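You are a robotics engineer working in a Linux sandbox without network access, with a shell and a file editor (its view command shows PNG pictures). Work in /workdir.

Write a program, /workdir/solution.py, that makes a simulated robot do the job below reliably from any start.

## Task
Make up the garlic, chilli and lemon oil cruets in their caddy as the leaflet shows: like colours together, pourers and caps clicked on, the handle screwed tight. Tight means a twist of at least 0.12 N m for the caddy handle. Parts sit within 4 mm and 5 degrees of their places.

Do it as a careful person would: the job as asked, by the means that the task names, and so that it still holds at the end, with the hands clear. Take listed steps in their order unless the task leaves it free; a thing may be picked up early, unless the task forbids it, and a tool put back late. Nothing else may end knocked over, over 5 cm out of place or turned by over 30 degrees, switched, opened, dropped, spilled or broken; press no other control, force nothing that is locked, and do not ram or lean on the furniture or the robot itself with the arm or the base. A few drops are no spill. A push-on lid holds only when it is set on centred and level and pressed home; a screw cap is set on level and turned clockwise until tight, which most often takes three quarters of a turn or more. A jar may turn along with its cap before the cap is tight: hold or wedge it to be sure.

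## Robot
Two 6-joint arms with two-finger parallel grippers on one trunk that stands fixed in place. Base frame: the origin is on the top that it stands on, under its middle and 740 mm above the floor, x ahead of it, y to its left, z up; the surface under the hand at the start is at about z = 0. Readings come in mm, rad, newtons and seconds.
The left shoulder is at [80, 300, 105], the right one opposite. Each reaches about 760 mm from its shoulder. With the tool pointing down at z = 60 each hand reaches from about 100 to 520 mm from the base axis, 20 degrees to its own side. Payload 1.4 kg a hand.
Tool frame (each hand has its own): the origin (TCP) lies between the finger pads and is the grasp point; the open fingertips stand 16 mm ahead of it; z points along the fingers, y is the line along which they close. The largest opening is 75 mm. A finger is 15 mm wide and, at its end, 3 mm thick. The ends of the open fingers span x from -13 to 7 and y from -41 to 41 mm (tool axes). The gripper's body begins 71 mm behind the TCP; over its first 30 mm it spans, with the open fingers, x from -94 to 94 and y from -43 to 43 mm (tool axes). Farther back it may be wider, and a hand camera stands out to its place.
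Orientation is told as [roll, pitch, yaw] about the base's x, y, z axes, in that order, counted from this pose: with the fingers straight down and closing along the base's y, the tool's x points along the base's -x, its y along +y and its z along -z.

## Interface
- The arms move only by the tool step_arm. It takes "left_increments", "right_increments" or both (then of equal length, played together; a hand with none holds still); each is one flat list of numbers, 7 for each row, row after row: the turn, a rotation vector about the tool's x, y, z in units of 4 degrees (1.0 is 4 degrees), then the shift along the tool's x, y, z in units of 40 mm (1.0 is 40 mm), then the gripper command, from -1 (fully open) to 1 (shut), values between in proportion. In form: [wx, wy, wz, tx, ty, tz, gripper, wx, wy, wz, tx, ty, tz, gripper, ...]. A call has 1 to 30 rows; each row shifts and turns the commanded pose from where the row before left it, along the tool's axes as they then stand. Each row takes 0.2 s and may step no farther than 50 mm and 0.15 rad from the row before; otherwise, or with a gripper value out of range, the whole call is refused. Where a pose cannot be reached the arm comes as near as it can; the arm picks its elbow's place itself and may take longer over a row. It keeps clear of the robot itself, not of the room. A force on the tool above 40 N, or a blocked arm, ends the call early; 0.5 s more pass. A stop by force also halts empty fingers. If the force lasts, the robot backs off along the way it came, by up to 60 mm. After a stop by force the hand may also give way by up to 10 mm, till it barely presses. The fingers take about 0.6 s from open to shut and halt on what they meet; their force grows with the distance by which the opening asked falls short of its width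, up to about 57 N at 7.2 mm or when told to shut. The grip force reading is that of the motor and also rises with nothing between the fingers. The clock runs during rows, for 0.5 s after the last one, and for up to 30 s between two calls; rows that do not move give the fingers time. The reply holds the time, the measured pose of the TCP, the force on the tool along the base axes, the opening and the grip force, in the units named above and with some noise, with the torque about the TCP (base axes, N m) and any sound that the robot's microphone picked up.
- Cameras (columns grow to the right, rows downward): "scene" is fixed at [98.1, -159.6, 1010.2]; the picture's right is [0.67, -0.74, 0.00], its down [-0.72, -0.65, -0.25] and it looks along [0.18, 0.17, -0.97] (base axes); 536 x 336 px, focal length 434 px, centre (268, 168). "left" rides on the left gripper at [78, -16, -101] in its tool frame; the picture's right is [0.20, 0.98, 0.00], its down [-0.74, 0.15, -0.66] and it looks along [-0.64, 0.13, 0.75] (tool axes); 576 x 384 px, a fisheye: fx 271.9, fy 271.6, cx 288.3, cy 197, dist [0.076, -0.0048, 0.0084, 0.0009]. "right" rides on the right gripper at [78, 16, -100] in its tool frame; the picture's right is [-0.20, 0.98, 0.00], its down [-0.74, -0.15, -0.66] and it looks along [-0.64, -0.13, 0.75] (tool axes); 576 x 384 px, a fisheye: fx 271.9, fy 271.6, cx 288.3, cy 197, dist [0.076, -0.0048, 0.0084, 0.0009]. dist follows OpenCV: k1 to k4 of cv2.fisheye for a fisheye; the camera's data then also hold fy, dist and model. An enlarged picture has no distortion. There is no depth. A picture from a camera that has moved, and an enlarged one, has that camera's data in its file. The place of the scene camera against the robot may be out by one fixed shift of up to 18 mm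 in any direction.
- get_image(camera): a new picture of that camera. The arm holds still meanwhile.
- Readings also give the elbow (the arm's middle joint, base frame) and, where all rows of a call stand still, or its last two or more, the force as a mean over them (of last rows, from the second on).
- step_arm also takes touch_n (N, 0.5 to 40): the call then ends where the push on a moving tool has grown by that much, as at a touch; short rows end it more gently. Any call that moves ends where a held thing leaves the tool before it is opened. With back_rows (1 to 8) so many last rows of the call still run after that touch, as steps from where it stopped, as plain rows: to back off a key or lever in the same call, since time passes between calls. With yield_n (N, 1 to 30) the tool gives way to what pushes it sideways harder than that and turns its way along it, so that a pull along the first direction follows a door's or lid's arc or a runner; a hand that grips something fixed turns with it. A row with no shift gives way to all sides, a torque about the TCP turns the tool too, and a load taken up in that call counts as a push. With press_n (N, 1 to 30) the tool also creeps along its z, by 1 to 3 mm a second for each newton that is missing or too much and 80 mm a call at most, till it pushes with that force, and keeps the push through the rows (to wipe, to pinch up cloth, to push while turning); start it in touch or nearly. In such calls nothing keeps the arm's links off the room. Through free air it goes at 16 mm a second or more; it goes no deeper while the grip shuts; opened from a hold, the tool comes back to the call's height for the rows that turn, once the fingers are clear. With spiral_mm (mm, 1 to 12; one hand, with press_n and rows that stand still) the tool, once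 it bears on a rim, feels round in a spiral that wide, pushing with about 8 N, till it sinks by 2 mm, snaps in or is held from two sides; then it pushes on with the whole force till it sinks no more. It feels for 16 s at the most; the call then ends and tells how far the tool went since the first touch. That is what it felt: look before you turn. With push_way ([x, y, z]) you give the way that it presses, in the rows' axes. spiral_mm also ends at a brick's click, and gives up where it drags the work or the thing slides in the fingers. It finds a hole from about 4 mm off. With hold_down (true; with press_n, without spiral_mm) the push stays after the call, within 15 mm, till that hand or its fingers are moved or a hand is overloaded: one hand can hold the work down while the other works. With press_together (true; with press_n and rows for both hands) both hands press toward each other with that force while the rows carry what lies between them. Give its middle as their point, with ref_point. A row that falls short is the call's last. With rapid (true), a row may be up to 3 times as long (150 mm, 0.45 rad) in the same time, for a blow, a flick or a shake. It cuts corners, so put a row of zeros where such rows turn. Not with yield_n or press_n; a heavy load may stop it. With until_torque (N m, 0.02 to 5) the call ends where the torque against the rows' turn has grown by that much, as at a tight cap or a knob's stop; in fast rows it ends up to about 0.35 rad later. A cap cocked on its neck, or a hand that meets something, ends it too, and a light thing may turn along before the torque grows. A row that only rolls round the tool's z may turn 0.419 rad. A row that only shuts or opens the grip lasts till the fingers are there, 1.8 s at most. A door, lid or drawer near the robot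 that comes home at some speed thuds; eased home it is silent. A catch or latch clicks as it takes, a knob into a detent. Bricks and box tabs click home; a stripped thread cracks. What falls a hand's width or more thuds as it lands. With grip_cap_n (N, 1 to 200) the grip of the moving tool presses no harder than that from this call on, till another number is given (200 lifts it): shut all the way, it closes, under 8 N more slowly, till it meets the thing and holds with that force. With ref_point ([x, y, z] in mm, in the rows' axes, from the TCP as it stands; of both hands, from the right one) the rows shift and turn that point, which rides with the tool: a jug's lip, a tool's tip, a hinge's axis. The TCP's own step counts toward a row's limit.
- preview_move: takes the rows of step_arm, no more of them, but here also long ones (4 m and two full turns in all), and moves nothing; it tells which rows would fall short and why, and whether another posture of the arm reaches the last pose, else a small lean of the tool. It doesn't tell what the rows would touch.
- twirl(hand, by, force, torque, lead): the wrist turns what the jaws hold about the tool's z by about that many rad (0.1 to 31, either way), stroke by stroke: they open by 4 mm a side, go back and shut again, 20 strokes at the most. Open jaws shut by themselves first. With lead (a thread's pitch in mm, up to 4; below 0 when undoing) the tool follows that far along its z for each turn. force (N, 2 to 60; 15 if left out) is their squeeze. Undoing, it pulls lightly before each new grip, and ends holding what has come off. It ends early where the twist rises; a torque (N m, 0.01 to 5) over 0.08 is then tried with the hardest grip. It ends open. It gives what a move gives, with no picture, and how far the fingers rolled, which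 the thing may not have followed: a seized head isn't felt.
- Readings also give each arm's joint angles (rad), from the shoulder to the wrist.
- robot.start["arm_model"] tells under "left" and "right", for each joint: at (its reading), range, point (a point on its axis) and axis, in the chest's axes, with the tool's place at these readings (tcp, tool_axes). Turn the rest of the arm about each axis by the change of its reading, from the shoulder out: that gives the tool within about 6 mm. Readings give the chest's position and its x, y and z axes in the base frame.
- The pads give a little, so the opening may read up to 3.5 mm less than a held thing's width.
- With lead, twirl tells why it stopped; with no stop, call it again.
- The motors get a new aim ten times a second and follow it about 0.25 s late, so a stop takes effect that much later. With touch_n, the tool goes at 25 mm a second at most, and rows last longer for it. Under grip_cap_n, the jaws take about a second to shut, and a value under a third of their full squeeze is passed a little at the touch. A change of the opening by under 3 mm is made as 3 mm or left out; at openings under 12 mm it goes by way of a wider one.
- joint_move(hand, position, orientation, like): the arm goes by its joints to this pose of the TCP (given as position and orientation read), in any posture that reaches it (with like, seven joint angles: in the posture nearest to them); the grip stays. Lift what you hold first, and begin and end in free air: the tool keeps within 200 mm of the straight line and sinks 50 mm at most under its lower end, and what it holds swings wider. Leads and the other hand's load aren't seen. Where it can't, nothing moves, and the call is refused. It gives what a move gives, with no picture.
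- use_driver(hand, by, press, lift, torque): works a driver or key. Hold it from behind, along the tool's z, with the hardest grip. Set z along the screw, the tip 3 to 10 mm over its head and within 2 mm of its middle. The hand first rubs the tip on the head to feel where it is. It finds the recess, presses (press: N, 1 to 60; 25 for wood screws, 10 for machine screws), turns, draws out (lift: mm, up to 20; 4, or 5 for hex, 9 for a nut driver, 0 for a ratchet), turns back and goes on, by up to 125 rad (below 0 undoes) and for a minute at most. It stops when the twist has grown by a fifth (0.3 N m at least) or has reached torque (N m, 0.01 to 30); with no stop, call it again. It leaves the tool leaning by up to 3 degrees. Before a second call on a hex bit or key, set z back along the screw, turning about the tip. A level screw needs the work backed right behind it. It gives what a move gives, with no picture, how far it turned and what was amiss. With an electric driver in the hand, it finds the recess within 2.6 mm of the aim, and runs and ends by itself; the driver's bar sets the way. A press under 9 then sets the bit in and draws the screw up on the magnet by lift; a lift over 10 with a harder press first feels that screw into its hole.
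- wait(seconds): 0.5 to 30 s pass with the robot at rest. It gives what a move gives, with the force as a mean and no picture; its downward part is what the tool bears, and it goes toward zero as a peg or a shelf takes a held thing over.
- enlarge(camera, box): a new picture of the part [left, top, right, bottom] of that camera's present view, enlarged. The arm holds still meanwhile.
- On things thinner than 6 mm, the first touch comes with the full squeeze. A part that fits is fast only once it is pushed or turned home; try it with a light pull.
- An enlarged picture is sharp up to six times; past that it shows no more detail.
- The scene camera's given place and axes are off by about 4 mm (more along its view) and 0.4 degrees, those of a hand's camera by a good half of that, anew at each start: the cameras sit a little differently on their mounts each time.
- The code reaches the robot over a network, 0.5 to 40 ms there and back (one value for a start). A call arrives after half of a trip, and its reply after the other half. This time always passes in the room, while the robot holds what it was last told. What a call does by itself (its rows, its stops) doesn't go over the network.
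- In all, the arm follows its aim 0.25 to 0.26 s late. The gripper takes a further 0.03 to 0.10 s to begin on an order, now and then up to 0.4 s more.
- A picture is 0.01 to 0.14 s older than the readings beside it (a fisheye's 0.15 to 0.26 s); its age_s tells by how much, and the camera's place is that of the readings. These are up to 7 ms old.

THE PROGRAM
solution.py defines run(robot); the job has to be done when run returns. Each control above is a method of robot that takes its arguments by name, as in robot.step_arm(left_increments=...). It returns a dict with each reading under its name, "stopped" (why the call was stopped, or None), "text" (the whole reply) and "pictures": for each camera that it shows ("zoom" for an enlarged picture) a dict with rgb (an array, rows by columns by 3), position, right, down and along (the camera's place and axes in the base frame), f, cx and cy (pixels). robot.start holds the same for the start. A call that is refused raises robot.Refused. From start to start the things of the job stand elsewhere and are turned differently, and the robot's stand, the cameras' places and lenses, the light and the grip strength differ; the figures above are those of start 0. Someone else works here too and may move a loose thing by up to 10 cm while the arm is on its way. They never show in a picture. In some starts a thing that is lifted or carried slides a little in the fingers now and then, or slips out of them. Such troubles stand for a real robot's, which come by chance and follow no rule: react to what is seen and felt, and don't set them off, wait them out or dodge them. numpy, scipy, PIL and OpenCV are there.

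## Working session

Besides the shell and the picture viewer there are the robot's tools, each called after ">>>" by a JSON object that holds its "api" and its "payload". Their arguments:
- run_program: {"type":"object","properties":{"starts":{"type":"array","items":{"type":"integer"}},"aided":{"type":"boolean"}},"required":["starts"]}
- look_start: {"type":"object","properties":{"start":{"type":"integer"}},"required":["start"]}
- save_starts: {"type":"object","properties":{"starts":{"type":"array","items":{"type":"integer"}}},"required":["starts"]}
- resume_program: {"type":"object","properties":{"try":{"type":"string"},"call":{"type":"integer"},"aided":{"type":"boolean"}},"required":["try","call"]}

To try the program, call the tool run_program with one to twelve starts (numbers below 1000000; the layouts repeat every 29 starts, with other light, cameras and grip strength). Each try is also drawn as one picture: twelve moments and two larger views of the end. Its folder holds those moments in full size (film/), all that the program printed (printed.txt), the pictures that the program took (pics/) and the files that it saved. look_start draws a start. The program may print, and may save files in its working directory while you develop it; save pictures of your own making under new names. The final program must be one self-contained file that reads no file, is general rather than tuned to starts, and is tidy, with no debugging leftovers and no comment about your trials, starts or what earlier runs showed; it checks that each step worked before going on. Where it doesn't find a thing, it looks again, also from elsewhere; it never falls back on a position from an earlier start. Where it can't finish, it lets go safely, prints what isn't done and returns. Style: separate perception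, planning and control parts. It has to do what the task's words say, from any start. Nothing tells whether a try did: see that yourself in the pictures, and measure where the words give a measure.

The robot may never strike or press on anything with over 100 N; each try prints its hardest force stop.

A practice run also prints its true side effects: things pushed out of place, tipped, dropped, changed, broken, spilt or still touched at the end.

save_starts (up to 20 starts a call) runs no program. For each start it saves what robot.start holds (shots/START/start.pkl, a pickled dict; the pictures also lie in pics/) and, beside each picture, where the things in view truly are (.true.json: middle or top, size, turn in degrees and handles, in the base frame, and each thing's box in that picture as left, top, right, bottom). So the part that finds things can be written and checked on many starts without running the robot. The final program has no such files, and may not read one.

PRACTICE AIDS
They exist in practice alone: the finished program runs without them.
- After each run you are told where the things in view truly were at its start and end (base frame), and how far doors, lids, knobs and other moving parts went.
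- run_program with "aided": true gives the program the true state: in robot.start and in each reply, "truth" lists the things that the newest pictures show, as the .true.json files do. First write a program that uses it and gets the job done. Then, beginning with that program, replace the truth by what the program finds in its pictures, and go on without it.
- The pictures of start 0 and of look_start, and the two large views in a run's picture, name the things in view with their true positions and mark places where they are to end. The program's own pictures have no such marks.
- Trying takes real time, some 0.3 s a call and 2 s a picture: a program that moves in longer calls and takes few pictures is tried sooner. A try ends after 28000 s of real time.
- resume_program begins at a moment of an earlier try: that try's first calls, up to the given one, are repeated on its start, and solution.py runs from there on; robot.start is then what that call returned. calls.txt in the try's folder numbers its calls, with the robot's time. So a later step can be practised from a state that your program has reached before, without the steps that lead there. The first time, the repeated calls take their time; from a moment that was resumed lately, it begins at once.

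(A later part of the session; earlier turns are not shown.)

```bash
cd /workdir && cat src/b_see.py
```

```text
# ======================================================================
# Perception: pictures
# ======================================================================

WOOD_CHROMA = np.array([0.36, 0.59])


def sample(image, uv):
    """The image's values at these (column, row) places; uv has three axes."""
    uv = uv.astype(np.float32)
    values = cv2.remap(image, uv[..., 0], uv[..., 1], cv2.INTER_LINEAR,
                       borderMode=cv2.BORDER_REPLICATE)
    return values.reshape(*uv.shape[:2], -1)


def chroma(image):
    """Log red over green, log green over blue, and log brightness."""
    log = np.log(image + 6)
    return np.dstack([log[..., 0] - log[..., 1], log[..., 1] - log[..., 2], log[..., 1]])


def wood_colour(rgb):
    """The chroma of the table top, which fills most of the upper half of a hand's view."""
    values = chroma(rgb[10:190, 20:-20].astype(np.float32)).reshape(-1, 3)
    near = np.linalg.norm(values[:, :2] - WOOD_CHROMA, axis=1) < 0.25
    return np.median(values[near], axis=0) if near.sum() > 2000 else np.r_[WOOD_CHROMA, 4.4]


class Picture:
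    """One picture with its lens, and the maps of colour and edge direction drawn from it."""

    def __init__(self, data, wood):
        self.image = cv2.GaussianBlur(data["rgb"].astype(np.float32), (0, 0), 0.7)
        self.size = np.array(data["rgb"].shape[1::-1])
        self.focal = np.array([data["f"], data.get("fy", data["f"])])
        self.centre = np.array([data["cx"], data["cy"]]) - 0.5
        self.fisheye = np.array(data["dist"]) if data.get("model") == "fisheye" else None
        axes = np.array([data["right"], data["down"], data["along"]]).T
        self.given_pose = pose(data["position"], rot(cv2.Rodrigues(axes)[0]))
        self.wood = wood
        self._maps = {}

    def project(self, points):
        """Pixels of points given in the camera's frame."""
        xy, z = points[..., :2], points[..., 2:]
        if self.fisheye is None:
            return xy / np.maximum(z, 1e-3) * self.focal + self.centre
        radius = np.hypot(xy[..., :1], xy[..., 1:]) + 1e-9
        angle = np.minimum(np.arctan2(radius, z), 1.5)
        bent = angle * np.polyval([*self.fisheye[::-1], 1], angle ** 2)
        return xy * (bent / radius) * self.focal + self.centre

    def pixel_rates(self, points):
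        """How the pixel of each point moves with the point: n x 2 x 3."""
        steps = self.project(points[:, None] + 0.05 * np.eye(3)) - self.project(points)[:, None]
        return steps.transpose(0, 2, 1) / 0.05

    def holds(self, uv, margin=3):
        return np.all((uv > margin) & (uv < self.size - 1 - margin), axis=-1)

    def maps(self, blur):
        """Colour classes (plain, white, red, yellow) and edge direction at about this blur."""
        octave = max(0, round(2 * math.log2(blur / 0.7)))
        if octave not in self._maps:
            blur = 0.7 * 2 ** (octave / 2)
            values = chroma(cv2.GaussianBlur(self.image, (0, 0), 0.6 * blur))
            values -= (self.wood - np.r_[WOOD_CHROMA, 0]).astype(np.float32)
            a, b, light = cv2.split(values)
            tints = np.dstack([np.zeros_like(a),
                               ramp(np.hypot(a, b), 0.52, 0.32) * ramp(light, -0.7, 0.9),
                               ramp(a - 1.3 * b, 0.12, 0.35), ramp(b - 2 * a, 0.15, 0.45)])
            values = cv2.GaussianBlur(values * np.float32([1, 0.7, 0.6]), (0, 0), 0.5 * blur)
            dx, dy = (cv2.Sobel(values, -1, *order) * (blur / 8) for order in ((1, 0), (0, 1)))
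            xx, xy, yy = (cv2.GaussianBlur((p * q).sum(axis=2), (0, 0), 0.6 * blur)
                          for p, q in ((dx, dx), (dx, dy), (dy, dy)))
            ways = np.dstack([xx - yy, 2 * xy]) / (xx + yy + 0.025 ** 2)[..., None]
            self._maps[octave] = tints, ways
        return self._maps[octave]


# ======================================================================
# Perception: the outline that a thing should show
# ======================================================================

# Points on edges in a thing's frame, with the edge's direction, the way out of
# the thing (zero at a crease), the colour inside and the weight of each.
Outline = namedtuple("Outline", "points along outward tints trust")


def subset(outline, chosen):
    return Outline(*(field[chosen] for field in outline))


def joined(outlines):
    return Outline(*(np.concatenate(fields) for fields in zip(*outlines)))


def lathe_outline(lathe, eye, spacing):
    """The rims and sides of a lathe as seen from eye, hidden or not."""
    eye = eye - lathe.at
    reach, bearing = math.hypot(*eye[:2]) + 1e-9, heading_of(eye)
    corners = lathe.profile
    runs = np.diff(corners, axis=0)
    normals = unit(runs[:, ::-1] * [1, -1])
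    rows = [np.zeros((0, 9))]

    def add(angles, place, along, outward, tints):
        columns = np.broadcast_arrays(angles, *place, *along, *outward, tints)
        rows.append(np.column_stack(columns))

    for i in range(1, len(corners) - 1):
        radius, height = corners[i]
        count = max(12, int(2 * math.pi * radius / spacing))
        angles = np.arange(count) * 2 * math.pi / count
        before, after = (n[0] * (reach * np.cos(angles) - radius) + n[1] * (eye[2] - height) > 0
                         for n in normals[i - 1:i + 1])
        tints = np.where(before, lathe.tints[i - 1], lathe.tints[i])
        if runs[i - 1] @ normals[i] > 0:
            rim = before != after
            add(angles[rim], corners[i], (1, 0, 0), normals[i - 1] + normals[i], tints[rim])
        if i in lathe.creases:
            add(angles[before & after], corners[i], (1, 0, 0), (0, 0), tints[before & after])
    for corner, run, normal, tint in zip(corners, runs, normals, lathe.tints):
        if normal[0] < 0.2 or norm(run) < 2.5:
            continue
        cos = (corner[0] - normal[1] * (eye[2] - corner[1]) / normal[0]) / reach
        if abs(cos) < 1:
            count = max(1, int(norm(run) / spacing))
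            places = corner + (np.arange(count)[:, None] + 0.5) / count * run
            for angle in (-math.acos(cos), math.acos(cos)):
                add(angle, places.T, (0, *unit(run)), normal, tint)
    angle, radius, height, a_round, a_out, a_up, o_out, o_up, tints = np.vstack(rows).T
    out = np.column_stack([np.cos(angle + bearing), np.sin(angle + bearing), 0 * angle])

    def vectors(outward, upward):
        return out * outward[:, None] + UP * upward[:, None]

    return Outline(vectors(radius, height) + lathe.at,
                   vectors(a_out, a_up) + np.cross(UP, out) * a_round[:, None],
                   vectors(o_out, o_up), tints.astype(int), np.full(len(angle), lathe.trust))


def lathe_hides(lathe, eye, points, skin):
    """Which of the points lie behind the lathe by more than skin, seen from eye."""
    rays = points - eye
    far = np.linalg.norm(rays, axis=1)[:, None]
    (x, y, z), (dx, dy, dz) = eye - lathe.at, (rays / far).T[:, :, None]
    (r0, z0), (r1, z1) = lathe.profile[:-1].T, lathe.profile[1:].T
    flat = z0 == z1
    slope = (r1 - r0) / np.where(flat, 1, z1 - z0)
    wide = r0 + slope * (z - z0)
    a = dx ** 2 + dy ** 2 - (slope * dz) ** 2 + 1e-12
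    b = x * dx + y * dy - wide * slope * dz
    square = b ** 2 - a * (x ** 2 + y ** 2 - wide ** 2)
    t = (z0 - z) / (dz + 1e-12)
    across = np.hypot(x + t * dx, y + t * dy)
    hit = flat & (t > 0) & (t < far - skin) & ((across - r0) * (across - r1) < 0)
    for sign in (-1, 1):
        t = (sign * np.sqrt(np.abs(square)) - b) / a
        hit |= ((square > 0) & (t > 0) & (t < far - skin)
                & ((z + t * dz - z0) * (z + t * dz - z1) < 0))
    return hit.any(axis=1)


def block_hides(planes, eye, points, swell):
    """Which points lie behind a convex block, given by its faces and swollen by so much."""
    start = planes[:, :3] @ eye + planes[:, 3] - swell
    rate = (points - eye) @ planes[:, :3].T
    t = -start / (rate + 1e-12)
    enter = np.where(rate < 0, t, 0).max(axis=1)
    return enter < np.minimum(np.where(rate >= 0, t, 1).min(axis=1), 1)


FINGER_BLOCK = ConvexHull(np.vstack([
    FINGER_BACK, FINGER_FRONT,
    [(5.6, 0, 16), (5.6, 0, -60), (5.6, 27, -60), (-75, 0, -60), (-75, 20, -60)]])).equations
PALM_BLOCK = ConvexHull(list(itertools.product((-90, 12), (-64, 64), (-59, -82)))).equations


def gripper_hides(opening, eye, points, swell=0.6):
    """Which points the gripper hides from its own camera; all in the tool's frame."""
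    hidden = block_hides(PALM_BLOCK, eye, points, swell)
    for mirror in ([1, 1, 1], [1, -1, 1]):
        shift = np.array([0, opening / 2, 0])
        hidden |= block_hides(FINGER_BLOCK, eye * mirror - shift, points * mirror - shift, swell)
    return hidden


def straight_outline(a, b, outward, spacing, trust=1.0):
    """The outline of a straight edge from a to b."""
    count = int(norm(b - a) / spacing) + 1
    return Outline(a + (np.arange(count)[:, None] + 0.5) / count * (b - a),
                   np.tile(unit(b - a), (count, 1)), np.tile(outward, (count, 1)),
                   np.full(count, PLAIN), np.full(count, trust))


def finger_outline(opening):
    """The outline of both fingers in the tool's frame."""
    pieces = []
    for edge, outward in ((FINGER_BACK, (-1, -1, 1)), (FINGER_FRONT, (0, 1, 0))):
        for mirror in np.array([(1, 1, 1), (1, -1, 1)]):
            corners = (edge + [0, opening / 2, 0]) * mirror
            pieces += [straight_outline(a, b, outward * mirror, 1.5)
                       for a, b in zip(corners[:-1], corners[1:])]
    return joined(pieces)


def tray_outline():
    """The straight parts of the outer edge of the tray's rim."""
    pieces = []
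    for outward in map(level, np.arange(4) * math.pi / 2):
        middle = outward * [*TRAY_HALF - 0.3, 0] + UP * (TRAY_RIM - 1.2)
        half = np.cross(UP, outward) * [*TRAY_HALF - 16, 0]
        pieces.append(straight_outline(middle - half, middle + half, outward, 4, 0.03))
    return joined(pieces)


def own_outline(kind, colour, eye, spacing, pieces=None):
    """The outline that a thing, or its first few pieces, shows to an eye in its frame."""
    if kind == "tray":
        return tray_outline()
    outline = joined([lathe_outline(lathe, eye, spacing) for lathe in SHAPES[kind][:pieces]])
    outline.tints[outline.tints == OWN] = colour
    return subset(outline, ~thing_hides(kind, eye, outline.points, 1.5))


def thing_hides(kind, eye, points, skin):
    hidden = np.zeros(len(points), bool)
    for lathe in SHAPES[kind]:
        if lathe.opaque:
            hidden |= lathe_hides(lathe, eye, points, skin)
    return hidden


# ======================================================================
# Perception: matching an outline to a picture
# ======================================================================

# A thing's pose in the camera's frame, what the picture tells about a twist of
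# that pose (information matrix and vector), how well its edges and colours
# matched, and the square of how many sigmas it lies from where it was expected.
Fit = namedtuple("Fit", "pose information pull matched tinted surprise")
INDEPENDENT_EDGES = 24


def edge_pixels(picture, seen_pose, outline):
    """Pixels of an outline, its outward normals there, and the pixels' rates of motion."""
    points = apply(seen_pose, outline.points)
    rates = picture.pixel_rates(points) @ seen_pose[:3, :3]
    along, outward = (np.einsum("nij,nj->ni", rates, v) for v in (outline.along, outline.outward))
    normals = unit(along[:, ::-1] * [1, -1])
    normals[(normals * outward).sum(axis=1) < 0] *= -1
    return picture.project(points), normals, rates


def pixels_per_mm(picture, seen_pose, outline):
    middle = apply(seen_pose, outline.points.mean(axis=0))
    return norm(picture.pixel_rates(middle[None])) / math.sqrt(2)


def shift_scores(picture, seen_pose, outline, shifts, step):
    """How well the outline's edges and colours match after each shift (camera frame)."""
    scale = pixels_per_mm(picture, seen_pose, outline)
    tints, ways = picture.maps(max(1.0, 0.55 * step * scale))
    _, normals, _ = edge_pixels(picture, seen_pose, outline)
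    uv = picture.project(apply(seen_pose, outline.points) + shifts[:, None])
    weights = outline.trust * picture.holds(uv)
    doubled = np.column_stack([normals[:, 0] ** 2 - normals[:, 1] ** 2, 2 * normals.prod(axis=1)])
    edges = ((sample(ways, uv) * doubled).sum(axis=2) * weights).sum(axis=1) / outline.trust.sum()
    tinted = np.flatnonzero(outline.tints)
    if len(tinted) < 4:
        return edges
    inset = normals[tinted] * max(1.5, 1.7 * scale) * outline.outward[tinted].any(axis=1)[:, None]
    inside, outside = (sample(tints, uv[:, tinted] + way)[:, np.arange(len(tinted)),
                                                          outline.tints[tinted]]
                       for way in (-inset, 2 * inset))
    colour = ((inside - 0.4 * outside) * weights[:, tinted]).mean(axis=1)
    return 0.6 * edges + 0.5 * colour


def edge_candidates(picture, uv, normals, outline, reach, inset):
    """Edges along each normal: their distances, their merits, and the colour inside them."""
    offsets = np.arange(-reach - inset, reach + inset + 0.1, 0.5)
    places = uv[:, None] + offsets[:, None] * normals[:, None]
    beside = (normals[:, ::-1] * [1, -1])[:, None]
    values = sum(sample(picture.image, places + k * beside) for k in (-1.2, 0, 1.2)) / 3
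    tint = sample(picture.maps(0.7)[0], places)[np.arange(len(uv)), :, outline.tints]
    pad = int(2 * inset)
    slope = np.linalg.norm(values[:, 2:] - values[:, :-2], axis=2)
    low, mid, high = (slope[:, pad - 1 + k:len(offsets) - pad - 1 + k] for k in (-1, 0, 1))
    distances = offsets[pad:-pad] + 0.25 * np.clip(
        (low - high) / (low - 2 * mid + high - 1e-9), -2, 2)
    merits = ((mid >= low) & (mid > high)) * mid ** 2 / (mid ** 2 + 7.0 ** 2)
    inside, outside = tint[:, :-2 * pad], tint[:, 2 * pad:]
    vivid = ((outline.tints > WHITE) & outline.outward.any(axis=1))[:, None]
    merits *= np.where(vivid, (0.15 + 0.85 * inside) * (1 - 0.6 * outside), 1)
    return distances, merits, inside


def fit_outline(picture, seen_pose, outline, spread, start, slack_mm):
    """Draws an outline onto the picture's edges.

    spread is the covariance of a twist of seen_pose. The search begins at the
    pose start and looks slack_mm to either side of each edge. A seventh unknown
    takes up a swelling or shrinking of the whole outline by blur or glare.
    """
    scale = pixels_per_mm(picture, start, outline)
    fine = max(0.55, 0.22 * scale)
    prior = np.zeros((7, 7))
    prior[:6, :6] = np.linalg.inv(spread + np.diag([1e-4] * 3 + [1e-8] * 3))
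    prior[6, 6] = 1 / (0.25 ** 2 + (0.05 * scale) ** 2)
    worth = outline.trust * min(1, INDEPENDENT_EDGES / outline.trust.sum()) / fine ** 2
    state = np.r_[twist_of(inverse(seen_pose) @ start), 0.0]
    for stage in (1.0, 0.6, 0.3):
        reach = math.ceil(max(3 * fine, stage * slack_mm * scale))
        uv, normals, rates = edge_pixels(picture, seen_pose @ motion(state[:6]), outline)
        distances, merits, inside = edge_candidates(
            picture, uv, normals, outline, reach, max(2, round(0.8 * scale)))
        push = np.einsum("ni,nij->nj", normals, rates)
        jacobian = np.column_stack([push, np.cross(outline.points, push),
                                    outline.outward.any(axis=1)])
        origin, rows = np.r_[state[:6], 0.0], np.arange(len(uv))
        for width in np.geomspace(max(0.6 * reach, fine), max(0.25 * reach, fine), 6):
            misses = distances - (jacobian @ (state - origin))[:, None]
            weights = merits / (1 + (misses / width) ** 2) ** 2
            best = weights.argmax(axis=1)
            weights = weights[rows, best] * worth
            information = jacobian.T @ (jacobian * weights[:, None])
            pull = jacobian.T @ (weights * distances[rows, best]) + information @ origin
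            state = np.linalg.solve(information + prior, pull)
    near = np.exp(-0.5 * (misses[rows, best] / (1.3 * fine)) ** 2)
    matched = np.average(near * ramp(merits[rows, best], 0.03, 0.3), weights=outline.trust)
    tinted = [inside[rows, best][outline.tints == colour].mean() / (0.5 if colour == WHITE else 1)
              for colour in COLOURS if (outline.tints == colour).sum() >= 6]
    swell = information[:6, 6] / (information[6, 6] + prior[6, 6])
    return Fit(seen_pose @ motion(state[:6]),
               information[:6, :6] - np.outer(swell, information[6, :6]),
               pull[:6] - swell * pull[6], matched, min(tinted, default=1.0),
               state[:6] @ prior[:6, :6] @ state[:6])


def likely_starts(picture, seen_pose, outline, spread):
    """The shifts of seen_pose, within its spread, that match best.

    Also tells how coarse they are and how widely they were sought, in mm.
    """
    middle = outline.points.mean(axis=0)
    carry = seen_pose[:3, :3] @ adjoint(pose(-middle))[:3]
    variances, axes = np.linalg.eigh(carry @ spread @ carry.T)
    sigmas = np.sqrt(np.maximum(variances, 1e-6))
    scale = pixels_per_mm(picture, seen_pose, outline)
    rates = picture.pixel_rates(apply(seen_pose, outline.points[::4])) @ axes
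    seen_sigmas = sigmas * np.sqrt((rates ** 2).sum(axis=1).mean(axis=0)) / scale
    if seen_sigmas.max() < 0.6:
        return [seen_pose], 1.8, seen_sigmas.max()
    step = max(0.8, 1 / scale)
    while np.prod(2 * np.round(3 * seen_sigmas / step) + 1) > 2500:
        step *= 1.2
    counts = np.round(3 * seen_sigmas / step).astype(int)
    cells = np.array(list(itertools.product(*(np.arange(-n, n + 1) for n in counts))))
    grid = cells * step / seen_sigmas
    shifts = (grid * sigmas) @ axes.T
    sparse = subset(outline, slice(None, None, 1 + len(outline.points) // 150))
    scores = shift_scores(picture, seen_pose, sparse, shifts, step) - 0.01 * (grid ** 2).sum(axis=1)
    starts, least = [], scores.max() - 0.2
    while len(starts) < 4 and scores.max() > least:
        best = scores.argmax()
        starts.append(shifted(seen_pose, shifts[best]))
        scores[np.linalg.norm(cells - cells[best], axis=1) * step < 2 + 2 * step] = -math.inf
    return starts, 1.5 + step, seen_sigmas.max()
```

```bash
cd /workdir && cat src/c_belief.py
```

```text
# ======================================================================
# Perception: what is believed about the arms and the parts
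# ======================================================================

class Frame:
    """An uncertain pose in the frame of its parent, or of the base if it has none."""

    size = 6

    def __init__(self, parent=None, local=None):
        self.parent, self.local = parent, np.eye(4) if local is None else local
        self.span = None

    @property
    def pose(self):
        return self.local if self.parent is None else self.parent.pose @ self.local

    @property
    def root(self):
        return self if self.parent is None else self.parent.root

    def own_rates(self):
        return adjoint(self.pose)

    def correct(self, errors):
        self.local = self.local @ motion(errors)


class Tool(Frame):
    """Where a tool truly is.

    Each joint is off its reading by an offset, a share of its angle, a sag under
    the arm's weight, and a drift that changes as the arm moves.
    """

    size = 24
    SIGMAS = DEG * np.array([2, 2, 2, 2, 2, 2,
                             0.7, 0.7, 0.7, 0.7, 0.7, 0.7,
                             0, 0.25, 0.9, 0.9, 0.9, 0.9,
                             0.15, 0.2, 0.25, 0.3, 0.3, 0.3])
    DRIFT_ANGLE = 1.0
    REST = np.array([0, 0.2, 1.5, 1.2, math.pi / 2, 0])

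    def __init__(self, start, side):
        super().__init__()
        self.side, self.kinematics = side, Kinematics(start, side)
        self.errors = np.zeros(self.size)
        self.opening = start[side + "_width"]
        self.set_reading(read_pose(start, side))
        self.lens = Picture(start["pictures"][side], None)
        self.camera = Frame(self, inverse(self.reading) @ self.lens.given_pose)

    def error_terms(self, q):
        return np.hstack([np.eye(6), np.diag(q - self.REST),
                          np.diag(self.kinematics.weight_torques(q)), np.eye(6)])

    def set_reading(self, reading):
        self.reading, self.read_joints = reading, self.kinematics.solve(reading)
        self.terms = self.error_terms(self.read_joints)
        self.correct(0)

    def correct(self, errors):
        self.errors = self.errors + errors
        self.joints = self.read_joints + self.terms @ self.errors
        self.local = self.kinematics.chain(self.joints)[0]

    def own_rates(self):
        return self.kinematics.joint_twists(self.joints) @ self.terms

    def joints_to_read(self, joints, rounds=3):
        """What the joints read when they truly stand at these angles."""
        read = joints - (self.joints - self.read_joints)
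        for _ in range(rounds):
            read = joints - self.error_terms(read) @ self.errors
        return read

    def pose_to_read(self, tool):
        """What the tool reads when it truly has this pose."""
        joints = self.kinematics.solve(tool)
        return None if joints is None else self.kinematics.chain(self.joints_to_read(joints))[0]


class Part(Frame):
    """A thing on the table.

    It is known from its first sight on, found while it is not lost, and disturbed
    once it has been lost. While it is held, grip is its width between the fingers.
    """

    def __init__(self, kind, colour=PLAIN):
        super().__init__()
        self.kind, self.colour = kind, colour
        self.name = f"{COLOURS.get(colour, '')} {kind}".strip()
        self.known = self.found = self.disturbed = self.clicked = self.seated = False
        self.grip = None

    @property
    def middle(self):
        return apply(self.pose, UP * height_of(self.kind) / 2)

    @property
    def top(self):
        """The height that it reaches to, or would on a tray if it is not found."""
        if not self.found:
            return TRAY_FLOOR + height_of(self.kind)
        return self.middle[2] + height_of(self.kind) / 2

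    @property
    def located(self):
        """Whether it is found, and so is all that it sits on."""
        return self.found and getattr(self.parent, "located", True)

    @property
    def held(self):
        return isinstance(self.parent, Tool)

    @property
    def upright(self):
        return lean_of(self.pose) < 25 * DEG


class Belief:
    """A Kalman filter over the errors of both arms, their cameras and all parts."""

    MOUNT_SIGMAS = np.array([2, 2, 3, 0.25 * DEG, 0.25 * DEG, 0.25 * DEG])

    def __init__(self, start):
        self.tools = {side: Tool(start, side) for side in SIDES}
        self.parts = {(kind, colour): Part(kind, colour) for colour in COLOURS
                      for kind in ("cruet", "infuser", "pourer", "cap", "infuser stand")}
        self.parts.update({(kind, PLAIN): Part(kind)
                           for kind in ("caddy", "handle", "handle stand", "tray")})
        self.caddy, self.tray = self.part("caddy"), self.part("tray")
        self.cruet_tray = None
        self.frames = [*self.tools.values(), *(tool.camera for tool in self.tools.values()),
                       *self.parts.values()]
        self.size = 0
        for frame in self.frames:
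            frame.span = slice(self.size, self.size + frame.size)
            self.size += frame.size
        self.covariance = np.zeros((self.size, self.size))
        for tool in self.tools.values():
            self.covariance[tool.span, tool.span] = np.diag(tool.SIGMAS ** 2)
            self.covariance[tool.camera.span, tool.camera.span] = np.diag(self.MOUNT_SIGMAS ** 2)

    def part(self, kind, colour=PLAIN):
        return self.parts.get((kind, colour)) or self.parts.get((kind, PLAIN))

    def found_parts(self):
        return [part for part in self.parts.values() if part.located]

    def held_by(self, tool):
        return next((part for part in self.parts.values() if part.parent is tool), None)

    def seat_of(self, part):
        """What a part belongs on, and the pose it belongs in, in that thing's frame."""
        handling = HANDLING[part.kind]
        place = ring_place(part.colour) if part.kind == "cruet" else UP * handling.seat
        return self.part(handling.support, part.colour), pose(place)

    def seat_pose(self, part):
        support, local = self.seat_of(part)
        return support.pose @ local

    def floor_heights(self, points):
        """The height of the top that a loose thing would rest on at each point."""
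        heights = np.zeros(len(points))
        if self.tray.known:
            local = apply(inverse(self.tray.pose), points)
            heights[np.all(np.abs(local[:, :2]) < TRAY_HALF, axis=1)] = TRAY_FLOOR
            heights[np.hypot(*(points - self.cruet_tray)[:, :2].T) < 125] = TRAY_FLOOR
        return heights

    def rates(self, frame):
        """The twist (base frame) that each error of the belief gives a frame."""
        if frame is None:
            return np.zeros((6, self.size))
        rates = self.rates(frame.parent)
        rates[:, frame.span] += frame.own_rates()
        return rates

    def relation(self, frame, to):
        """A frame's pose in another, and the twist (own frame) that each error gives it there."""
        local = frame.pose if to is None else inverse(to.pose) @ frame.pose
        return local, adjoint(inverse(frame.pose)) @ (self.rates(frame) - self.rates(to))

    def spread(self, rates):
        return rates @ self.covariance @ rates.T

    def doubt_of(self, rates, point, axes=3):
        """The widest sigma, along the first so many axes, of a point that moves at these rates."""
        return math.sqrt(np.linalg.eigvalsh(self.spread(adjoint(pose(-point))[:axes] @ rates)).max())

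    def doubt_of_reach(self, tool, joints, part):
        """How far the lasting errors of an arm may put its tool off a part, in a posture."""
        rates = -self.rates(part)
        terms = tool.error_terms(joints)
        terms[:, -6:] = 0
        rates[:, tool.span] += tool.kinematics.joint_twists(joints) @ terms
        return self.doubt_of(rates, tool.kinematics.chain(joints)[0][:3, 3])

    def doubt_of_fit(self, part):
        """How far, sideways, a part's foot may be from where it is believed over its seat."""
        rates = self.rates(part) - self.rates(self.seat_of(part)[0])
        return self.doubt_of(rates, part.pose[:3, 3], 2)

    def learn(self, rates, information, pull):
        """Takes in a measurement of the twist that these rates give."""
        shared = self.covariance @ rates.T
        gain = shared @ np.linalg.inv(np.eye(len(pull)) + information @ rates @ shared)
        self.covariance -= gain @ information @ shared.T
        self.covariance = (self.covariance + self.covariance.T) / 2
        errors = gain @ pull
        for frame in self.frames:
            frame.correct(errors[frame.span])

    def take_reading(self, side, reading):
        tool = self.tools[side]
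        before = tool.read_joints
        tool.set_reading(reading)
        self.let_drift(tool, np.abs(tool.read_joints - before).sum())

    def let_drift(self, tool, angle):
        """The arm's drift changes as it does over so much motion of its joints."""
        keep = math.exp(-angle / tool.DRIFT_ANGLE)
        drift = slice(tool.span.stop - 6, tool.span.stop)
        self.covariance[drift] *= keep
        self.covariance[:, drift] *= keep
        self.covariance[drift, drift] += np.diag(tool.SIGMAS[-6:] ** 2) * (1 - keep ** 2)
        tool.correct(np.r_[np.zeros(18), (keep - 1) * tool.errors[-6:]])

    def doubt_arm(self, tool):
        """Allows that the arm's errors have been misjudged."""
        self.covariance[tool.span, tool.span] += np.diag((0.15 * tool.SIGMAS) ** 2)

    def put(self, part, parent, local):
        """Forgets where a part was, and takes it to be just here."""
        part.parent, part.local = parent, local
        self.covariance[part.span] = 0
        self.covariance[:, part.span] = 0

    def loosen(self, frame, shift, turn, about=None):
        """Adds doubt (mm, degrees) along the axes of the pose about, or else its own."""
        carry = np.eye(6) if about is None else adjoint(inverse(frame.pose) @ about)
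        sigmas = np.r_[np.ones(3) * shift, np.ones(3) * turn * DEG]
        self.covariance[frame.span, frame.span] += carry @ np.diag(sigmas ** 2) @ carry.T

    def attach(self, part, parent):
        """From now on the part moves with this parent."""
        local, rates = self.relation(part, parent)
        change = np.eye(self.size)
        change[part.span] = rates
        self.covariance = change @ self.covariance @ change.T
        part.parent, part.local = parent, local

    def require(self, part, to, wanted, shift, turn, axes=None):
        """Takes in that the part has the wanted pose in the frame to, give or take so much."""
        local, rates = self.relation(part, to)
        carry = np.eye(6) if axes is None else adjoint(inverse(axes) @ local)
        sigmas = np.r_[np.ones(3) * shift, np.ones(3) * turn * DEG]
        information = carry.T @ np.diag(sigmas ** -2.0) @ carry
        self.learn(rates, information, information @ twist_of(inverse(local) @ wanted))

    def grasp(self, part, tool):
        """The fingers have closed on the part: it lies midway between them and goes with them."""
        pinch = tool.pose @ pose(UP * 8)
        self.loosen(part, (0.3, 3, 0.3), (2, 0.7, 2), pinch)
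        self.attach(part, tool)
        axis = part.local[:3, 2]
        nearest = part.local[:3, 3] + axis * (axis @ (UP * 8 - part.local[:3, 3]))
        squared = rot_vector(rot_onto(axis, unit(axis * [1, 0, 1])))
        if abs(axis[1]) > 0.7:
            nearest = apply(part.local, UP * height_of(part.kind) / 2)
            squared = rot_vector(rot_onto(axis, unit(axis * [0, 1, 0])))
        wanted = shifted(turned(part.local, squared, nearest), nearest * [0, -1, 0])
        self.require(part, tool, wanted, (1e3, 0.25, 1e3), (0.7, 1e3, 0.7), pose(nearest))
        self.let_drift(tool, 0.3)

    def resting_pose(self, part):
        """The pose in which a part would rest on the top under it."""
        under = (part.pose[:3, 3] if part.upright else part.middle) * [1, 1, 0]
        under[2] = self.floor_heights(under[None])[0]
        if part.upright:
            return pose(under)
        return lying_pose(part.kind, under, heading_of(part.pose[:3, 2]))

    def let_go(self, part):
        """The part has been left on the table, where it settles."""
        self.put(part, None, self.resting_pose(part))
        self.loosen(part, (3, 3, 0.5), (0.2, 0.2, 0 if part.upright else 8), pose(part.middle))

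    def rest_on_floor(self, part):
        """Takes in that a loose part rests on the top under it, if it nearly does."""
        local, resting = part.pose, self.resting_pose(part)
        if (abs(lowest_of(part.kind, local) - lowest_of(part.kind, resting)) < 4
                and abs(lean_of(local) - lean_of(resting)) < 10 * DEG
                and not 100 < norm((part.middle - self.cruet_tray)[:2]) < CRUET_TRAY_RADIUS):
            squared = rot_vector(rot_onto(local[:3, 2], resting[:3, 2]))
            wanted = set_on(part.kind, turned(local, squared, part.middle),
                            lowest_of(part.kind, resting))
            self.require(part, None, wanted, (1e3, 1e3, 0.5), (1, 1, 1e3), pose(part.middle))

    def place_trays(self):
        """Places the trays and the stands by the parts that stand on them."""
        for part in self.parts.values():
            if part.kind.endswith("stand"):
                self.put(part, self.part(part.kind.split()[0], part.colour), pose())
                self.attach(part, None)
                part.known = part.found = True
        self.cruet_tray = np.mean([part.middle * [1, 1, 0] for part in self.parts.values()
                                   if part.kind in ("cruet", "handle")], axis=0)
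        row = np.array([self.part("infuser", colour).middle for colour in COLOURS])
        pourers = np.mean([self.part("pourer", colour).middle for colour in COLOURS], axis=0)
        back = np.cross(np.linalg.svd(row - row.mean(axis=0))[2][0], UP)
        heading = heading_of(back * (back @ (row.mean(axis=0) - pourers)))
        middle = row.mean(axis=0) * [1, 1, 0] - STAND_ROW * level(heading)
        anchor = self.part("infuser", RED)
        self.put(self.tray, anchor, inverse(anchor.pose) @ pose(middle, rot(UP * heading)))
        self.attach(self.tray, None)
        self.loosen(self.tray, (1.5, 1.5, 0), (0, 0, 0.7))
        self.tray.known = self.tray.found = True
```

```bash
cd /workdir && cat src/d_eyes.py
```

```text
# ======================================================================
# Perception: following and finding the parts in pictures
# ======================================================================

SEEN, HIDDEN, MISSING = "seen", "hidden", "missing"
WORK_AREA = np.array([(90.0, -640.0), (480.0, 560.0)])
SCAN_STEP = 3.0
# Doubts of a guessed pose: of its height (mm), its lean and its heading (degrees).
STANDING, TURNED, SETTLED, FALLEN = (0.3, 0.2, 0), (0.3, 0.2, 20), (2, 3, 10), (6, 12, 12)


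class Sighting(namedtuple("Sighting", "fit share rates breadth")):
    """A part's fit, the share of it in sight, its rates, and how widely it was sought."""

    @property
    def merit(self):
        return self.fit.matched - 0.003 * self.fit.surprise

    @property
    def convinces(self):
        """The wider the search, the more of the part has to match."""
        wide = ramp(self.breadth, 1, 4)
        return (self.fit.matched > 0.5 + 0.15 * wide and self.share > 0.15 + 0.15 * wide
                and self.fit.surprise < 25)

    @property
    def identifies(self):
        """Whether it would do for a part that might be anywhere."""
        return self.merit > 0.63 and self.fit.tinted > 0.35 and self.share > 0.5

    @property
    def likeness(self):
        return self.merit * min(1, self.fit.tinted + 0.3) * self.share ** 0.25


class View:
    """A picture of a hand's camera, held against the belief."""

    def __init__(self, belief, tool, picture):
        self.belief, self.tool, self.picture = belief, tool, picture

    # ---- what should be in sight

    def in_sight(self, points, skip=None):
        """Which points (camera frame) are in the picture and behind no thing but skip."""
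        camera = self.tool.camera
        clear = self.picture.holds(self.picture.project(points)) & (points[:, 2] > 10)
        rays, camera_pose = unit(points), camera.pose
        for tool in self.belief.tools.values():
            into = inverse(tool.pose) @ camera_pose
            clear[clear] = ~gripper_hides(tool.opening, into[:3, 3], apply(into, points[clear]))
        for other in self.belief.found_parts():
            if other is skip or other.kind == "tray":
                continue
            middle = apply(inverse(camera_pose), other.middle)
            size = math.hypot(height_of(other.kind), width_of(other.kind)) / 2
            near = clear & (middle @ middle - (rays @ middle) ** 2 < size ** 2)
            if near.any():
                into = inverse(other.pose) @ camera_pose
                clear[near] = ~thing_hides(other.kind, into[:3, 3], apply(into, points[near]), 0.3)
        return clear

    def outline(self, part, seen_pose):
        """The part's outline that is in sight, and what share of the whole that is."""
        eye = inverse(seen_pose)[:3, 3]
        spacing = np.clip(3 * norm(eye) / self.picture.focal[0],
                          *np.array([0.04, 0.15]) * width_of(part.kind))
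        whole = own_outline(part.kind, part.colour, eye, spacing)
        outline = subset(whole, self.in_sight(apply(seen_pose, whole.points), part))
        return outline, outline.trust.sum() / whole.trust.sum()

    # ---- following

    def fit(self, part, search=True):
        """Draws the part's outline onto the picture, near where it is believed to be."""
        seen_pose, rates = self.belief.relation(part, self.tool.camera)
        spread = self.belief.spread(rates)
        outline, share = self.outline(part, seen_pose)
        if share < 0.15 or len(outline.points) < 14:
            return None
        starts, slack, breadth = [seen_pose], SCAN_STEP + 2, 0.0
        if search:
            starts, slack, breadth = likely_starts(self.picture, seen_pose, outline, spread)
        sightings = [self.fit_from(part, seen_pose, spread, start, slack) for start in starts]
        sightings = [Sighting(*each, rates, breadth) for each in sightings if each]
        return max(sightings, key=lambda each: each.merit, default=None)

    def fit_from(self, part, seen_pose, spread, start, slack):
        """The fit that a search from the pose start ends in, and the share of it in sight."""
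        for _ in range(3):
            outline, share = self.outline(part, start)
            if share < 0.15 or len(outline.points) < 14:
                return None
            fit = fit_outline(self.picture, seen_pose, outline, spread, start, slack)
            moved = apply(fit.pose, outline.points) - apply(start, outline.points)
            if np.abs(moved).max() < 1.5:
                break
            start, slack = fit.pose, 1.5
        return fit, share

    def follow(self, part):
        """Corrects the belief by the part's look; tells whether it was seen, hidden or missing."""
        sighting = self.fit(part)
        if sighting is None:
            return HIDDEN
        if sighting.merit < 0.7 and part.kind != "tray":
            before = self.belief.covariance.copy()
            self.doubt(part)
            wider = self.fit(part)
            if wider and wider.convinces and (wider.merit > sighting.merit + 0.1
                                              or not sighting.convinces):
                sighting = wider
            else:
                self.belief.covariance = before
        if not sighting.convinces:
            return MISSING if sighting.share > 0.4 and sighting.merit < 0.5 else HIDDEN
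        self.belief.learn(sighting.rates, sighting.fit.information, sighting.fit.pull)
        return SEEN

    def doubt(self, part):
        """Allows that the part has been nudged, or has slid in the fingers."""
        if part.seated:
            self.doubt(part.parent)
        elif part.held:
            pinch = self.belief.tools[part.parent.side].pose @ pose(UP * 8)
            self.belief.loosen(part, (4, 0.2, 4), (0.5, 6, 0.5), pinch)
        elif part.parent is not None:
            self.belief.loosen(part, (1.5, 1.5, 3), (2, 2, 0))
        elif part.kind in ("infuser", "handle") and part.upright:
            self.belief.loosen(part, (4, 4, 0.5), (3, 3, 0))
        elif part.upright:
            self.belief.loosen(part, (5, 5, 0), (0, 0, 4))
        else:
            self.belief.loosen(part, (5, 5, 1), (1, 1, 4), pose(part.middle))

    def follow_fingers(self):
        """Corrects the camera's mount by the look of the fingers."""
        seen_pose, rates = self.belief.relation(self.tool, self.tool.camera)
        spread, outline = self.belief.spread(rates), finger_outline(self.tool.opening)
        starts, slack, _ = likely_starts(self.picture, seen_pose, outline, spread)
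        fit = fit_outline(self.picture, seen_pose, outline, spread, starts[0], slack)
        if fit.matched > 0.7 and fit.surprise < 25:
            self.belief.learn(rates, fit.information, fit.pull)
            return True
        return False

    # ---- finding

    def spots(self, around, radius):
        """A grid of points of the table within radius of a place."""
        low = np.maximum(around[:2] - radius, WORK_AREA[0] - 60)
        high = np.minimum(around[:2] + radius, WORK_AREA[1] + [0, 60])
        x, y = np.meshgrid(*(np.arange(a, b, SCAN_STEP) for a, b in zip(low, high)))
        spots = np.column_stack([x.ravel(), y.ravel(), np.zeros(x.size)])
        return spots[np.hypot(*(spots - around)[:, :2].T) < radius]

    def promising(self, kind, colour, rest, spots):
        """Which shifts of the pose rest put a thing's coloured piece on its colour."""
        lathe, to_camera = SHAPES[kind][0], inverse(self.tool.camera.pose)
        radius, height = 0.85 * lathe.profile[:, 0].max(), np.median(lathe.profile[:, 1])
        probes = np.array([radius * level(k * math.pi / 4) + UP * height for k in range(8)])
        points = apply(to_camera @ rest, probes) + (spots @ to_camera[:3, :3].T)[:, None]
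        uv = self.picture.project(points)
        inside = (self.picture.holds(uv) & (points[..., 2] > 10)).sum(axis=1) >= 5
        if colour == PLAIN or not inside.any():
            return inside
        tints = self.picture.maps(1.4)[0]
        values = np.concatenate([sample(tints, chunk)[..., colour]
                                 for chunk in np.array_split(uv[inside], 1 + len(uv) // 30000)])
        inside[inside] = np.sort(values, axis=1)[:, -4:].mean(axis=1) > 0.4
        return inside

    def scan(self, kind, colour, rest, spots, pieces=None):
        """The best few matches of a thing in the pose rest, shifted to each spot: (score, pose)."""
        spots = spots[self.promising(kind, colour, rest, spots)]
        to_camera, scores = inverse(self.tool.camera.pose), np.zeros(len(spots))
        tiles = np.floor(spots[:, :2] / 60) @ [1000, 1]
        for tile in np.unique(tiles):
            chosen = tiles == tile
            middle = spots[chosen].mean(axis=0)
            seen_pose = to_camera @ shifted(rest, middle)
            outline = own_outline(kind, colour, inverse(seen_pose)[:3, 3], 2.5, pieces)
            outline = subset(outline, slice(None, None, 1 + len(outline.points) // 70))
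            scores[chosen] = shift_scores(self.picture, seen_pose, outline,
                                          (spots[chosen] - middle) @ to_camera[:3, :3].T, SCAN_STEP)
        best = []
        while len(best) < 4 and len(scores) and scores.max() > 0.2:
            spot = spots[scores.argmax()]
            best.append((scores.max(), shifted(rest, spot)))
            scores[np.linalg.norm(spots - spot, axis=1) < 12] = 0
        return best

    def caddy_guesses(self, spots):
        """Poses of the caddy: a vivid ring is found first, then the turn about that ring."""
        to_camera, guesses = inverse(self.tool.camera.pose), []
        nudges = np.array(list(itertools.product((-3, 0, 3), (-3, 0, 3), (0,))))
        for colour in (RED, YELLOW):
            for _, ring in self.scan("ring", colour, pose(UP * CADDY_FLOOR), spots)[:2]:
                for turn in np.arange(0, 360, 6) * DEG:
                    guess = ring @ pose(rotation=rot(UP * turn)) @ pose(-ring_place(colour))
                    seen_pose = to_camera @ guess
                    outline = joined([lathe_outline(lathe, inverse(seen_pose)[:3, 3], 8)
                                      for lathe in SHAPES["caddy"][2:]])
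                    scores = shift_scores(self.picture, seen_pose, outline,
                                          nudges @ to_camera[:3, :3].T, 5)
                    guesses.append((scores.max(), shifted(guess, nudges[scores.argmax()])))
        return guesses

    def heads(self, part, spots):
        """The best few places for the head of a fallen part, whichever way it points."""
        kind, matches, heads = part.kind, [], []
        for heading, lean in directions(36):
            rest = leaning_pose(kind, np.zeros(3), heading, lean)
            rest = shifted(rest, apply(rest, head_of(kind)) * [-1, -1, 0])
            matches += self.scan(kind, part.colour, rest, spots, pieces=1)
        eye = self.tool.camera.pose[:3, 3]
        for _, guess in sorted(matches, key=lambda match: -match[0]):
            ray = unit(apply(guess, head_of(kind)) - eye)
            if all(norm(ray - other) > 0.04 for other in heads) and self.is_open(part, guess):
                heads.append(ray)
        return heads[:4]

    def fallen_guesses(self, part, spots):
        """Poses of a fallen part: its head is found first, then the way it points from there."""
        kind, camera, guesses = part.kind, self.tool.camera.pose, []
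        nudges = np.array(list(itertools.product((-3, 0, 3), (-3, 0, 3), (0,))))
        for ray in self.heads(part, spots):
            matches = []
            for heading, lean in directions(80 + int(height_of(kind) ** 2 / 40)):
                guess = leaning_pose(kind, UP * TRAY_FLOOR / 2, heading, lean)
                head = apply(guess, head_of(kind))
                guess = shifted(guess, camera[:3, 3] + ray * (head - camera[:3, 3])[2] / ray[2] - head)
                seen_pose = inverse(camera) @ guess
                outline = own_outline(kind, part.colour, inverse(seen_pose)[:3, 3],
                                      2 + height_of(kind) / 30)
                scores = shift_scores(self.picture, seen_pose, outline, nudges, 4)
                matches.append((scores.max(), shifted(guess, camera[:3, :3] @ nudges[scores.argmax()])))
            guesses += sorted(matches, key=lambda match: -match[0])[:6]
        return guesses

    def is_open(self, part, guess):
        """Whether the head of a part could be there, and is not that of another part."""
        head = apply(guess, head_of(part.kind))
        eye = self.tool.camera.pose[:3, 3]
        for other in self.belief.found_parts():
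            if other.kind != "tray" and (other.colour == part.colour or part.colour == PLAIN):
                into = inverse(other.pose)
                far = head + unit(head - eye) * 1000
                if lathe_hides(SHAPES[other.kind][0], apply(into, eye), apply(into, [far]), 0)[0]:
                    return other.kind == "caddy"
        return True

    def has_room(self, part, guess):
        """Whether a part could be there without running into a thing that has been found."""
        things = Obstacles()
        things.add(pose(), 5000, -500, -10)
        for other in self.belief.found_parts():
            if other.kind in ("caddy", *HANDLING):
                things.add_part(other)
        axis = np.array([(*apply(guess, UP * z), radius) for radius, foot, top in BULK[part.kind]
                         for z in np.linspace(foot, top, 5)[1:-1]])
        return things.gaps(axis * [1, 1, 1, 0.3]).min() > 0

    def suppose(self, part, guess, doubt):
        """Takes a part to be about in this pose, with a doubt of its height, lean and heading."""
        self.belief.put(part, None, guess)
        height, lean, heading = doubt
        self.belief.loosen(part, (60, 60, height), (lean, lean, heading), pose(part.middle))

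    def try_out(self, part, guess, doubt):
        """The sighting of a part that is about in this pose; the belief stays as it is."""
        before = part.parent, part.local, self.belief.covariance.copy()
        self.suppose(part, guess, doubt)
        sighting = self.fit(part, search=False)
        part.parent, part.local, self.belief.covariance = before
        return sighting

    def adopt(self, part, guess, doubt):
        """Takes a part to be about in this pose, and corrects that by its look."""
        self.suppose(part, guess, doubt)
        sighting = self.fit(part, search=False)
        self.belief.learn(sighting.rates, sighting.fit.information, sighting.fit.pull)

    def turn_over(self, part):
        """Takes a part to be end for end, if it matches better so; tells whether it does."""
        guess = end_for_end(part.kind, part.pose)
        as_is, over = (self.try_out(part, each, SETTLED) for each in (part.pose, guess))
        if not (as_is and over and over.fit.matched > as_is.fit.matched + 0.05):
            return False
        self.adopt(part, guess, SETTLED)
        return True

    def guesses(self, part, around, radius):
        """Likely poses of a part, each with its doubt, in groups from the likeliest on."""
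        def best(matches, count):
            ranked = [guess for _, guess in sorted(matches, key=lambda match: -match[0])]
            return [guess for guess in ranked if self.has_room(part, guess)][:count]

        spots = self.spots(around, radius)
        if part.kind == "caddy":
            yield [(guess, TURNED) for guess in best(self.caddy_guesses(spots), 5)]
            return
        spots[:, 2] = TRAY_FLOOR / 2 if part.disturbed else TRAY_FLOOR
        yield [(guess, SETTLED if part.disturbed else STANDING)
               for guess in best(self.scan(part.kind, part.colour, pose(), spots), 5)]
        if part.disturbed and self.belief.seat_of(part)[0].located:
            seat, entry = self.belief.seat_pose(part), HANDLING[part.kind].entry
            if norm((seat[:3, 3] - around)[:2]) < 40:
                yield [(shifted(seat, UP * rise), SETTLED) for rise in (0, 4, min(entry, 12))]
        if part.disturbed or part.kind == "cap":
            yield [(guess, FALLEN) for guess in best(self.fallen_guesses(part, spots), 24)]

    def find(self, part, around, radius):
        """Looks for a part within radius of a place; tells whether it is found now."""
        results = []
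        for group in self.guesses(part, around, radius):
            for guess, doubt in group:
                sighting = self.try_out(part, guess, doubt)
                if sighting and sighting.identifies:
                    results.append((sighting.likeness - 0.04 * (doubt is FALLEN), guess, doubt))
            if results and max(likeness for likeness, _, _ in results) > 0.8:
                break
        if results:
            self.adopt(part, *max(results, key=lambda result: result[0])[1:])
            part.found = True
        return part.found
```

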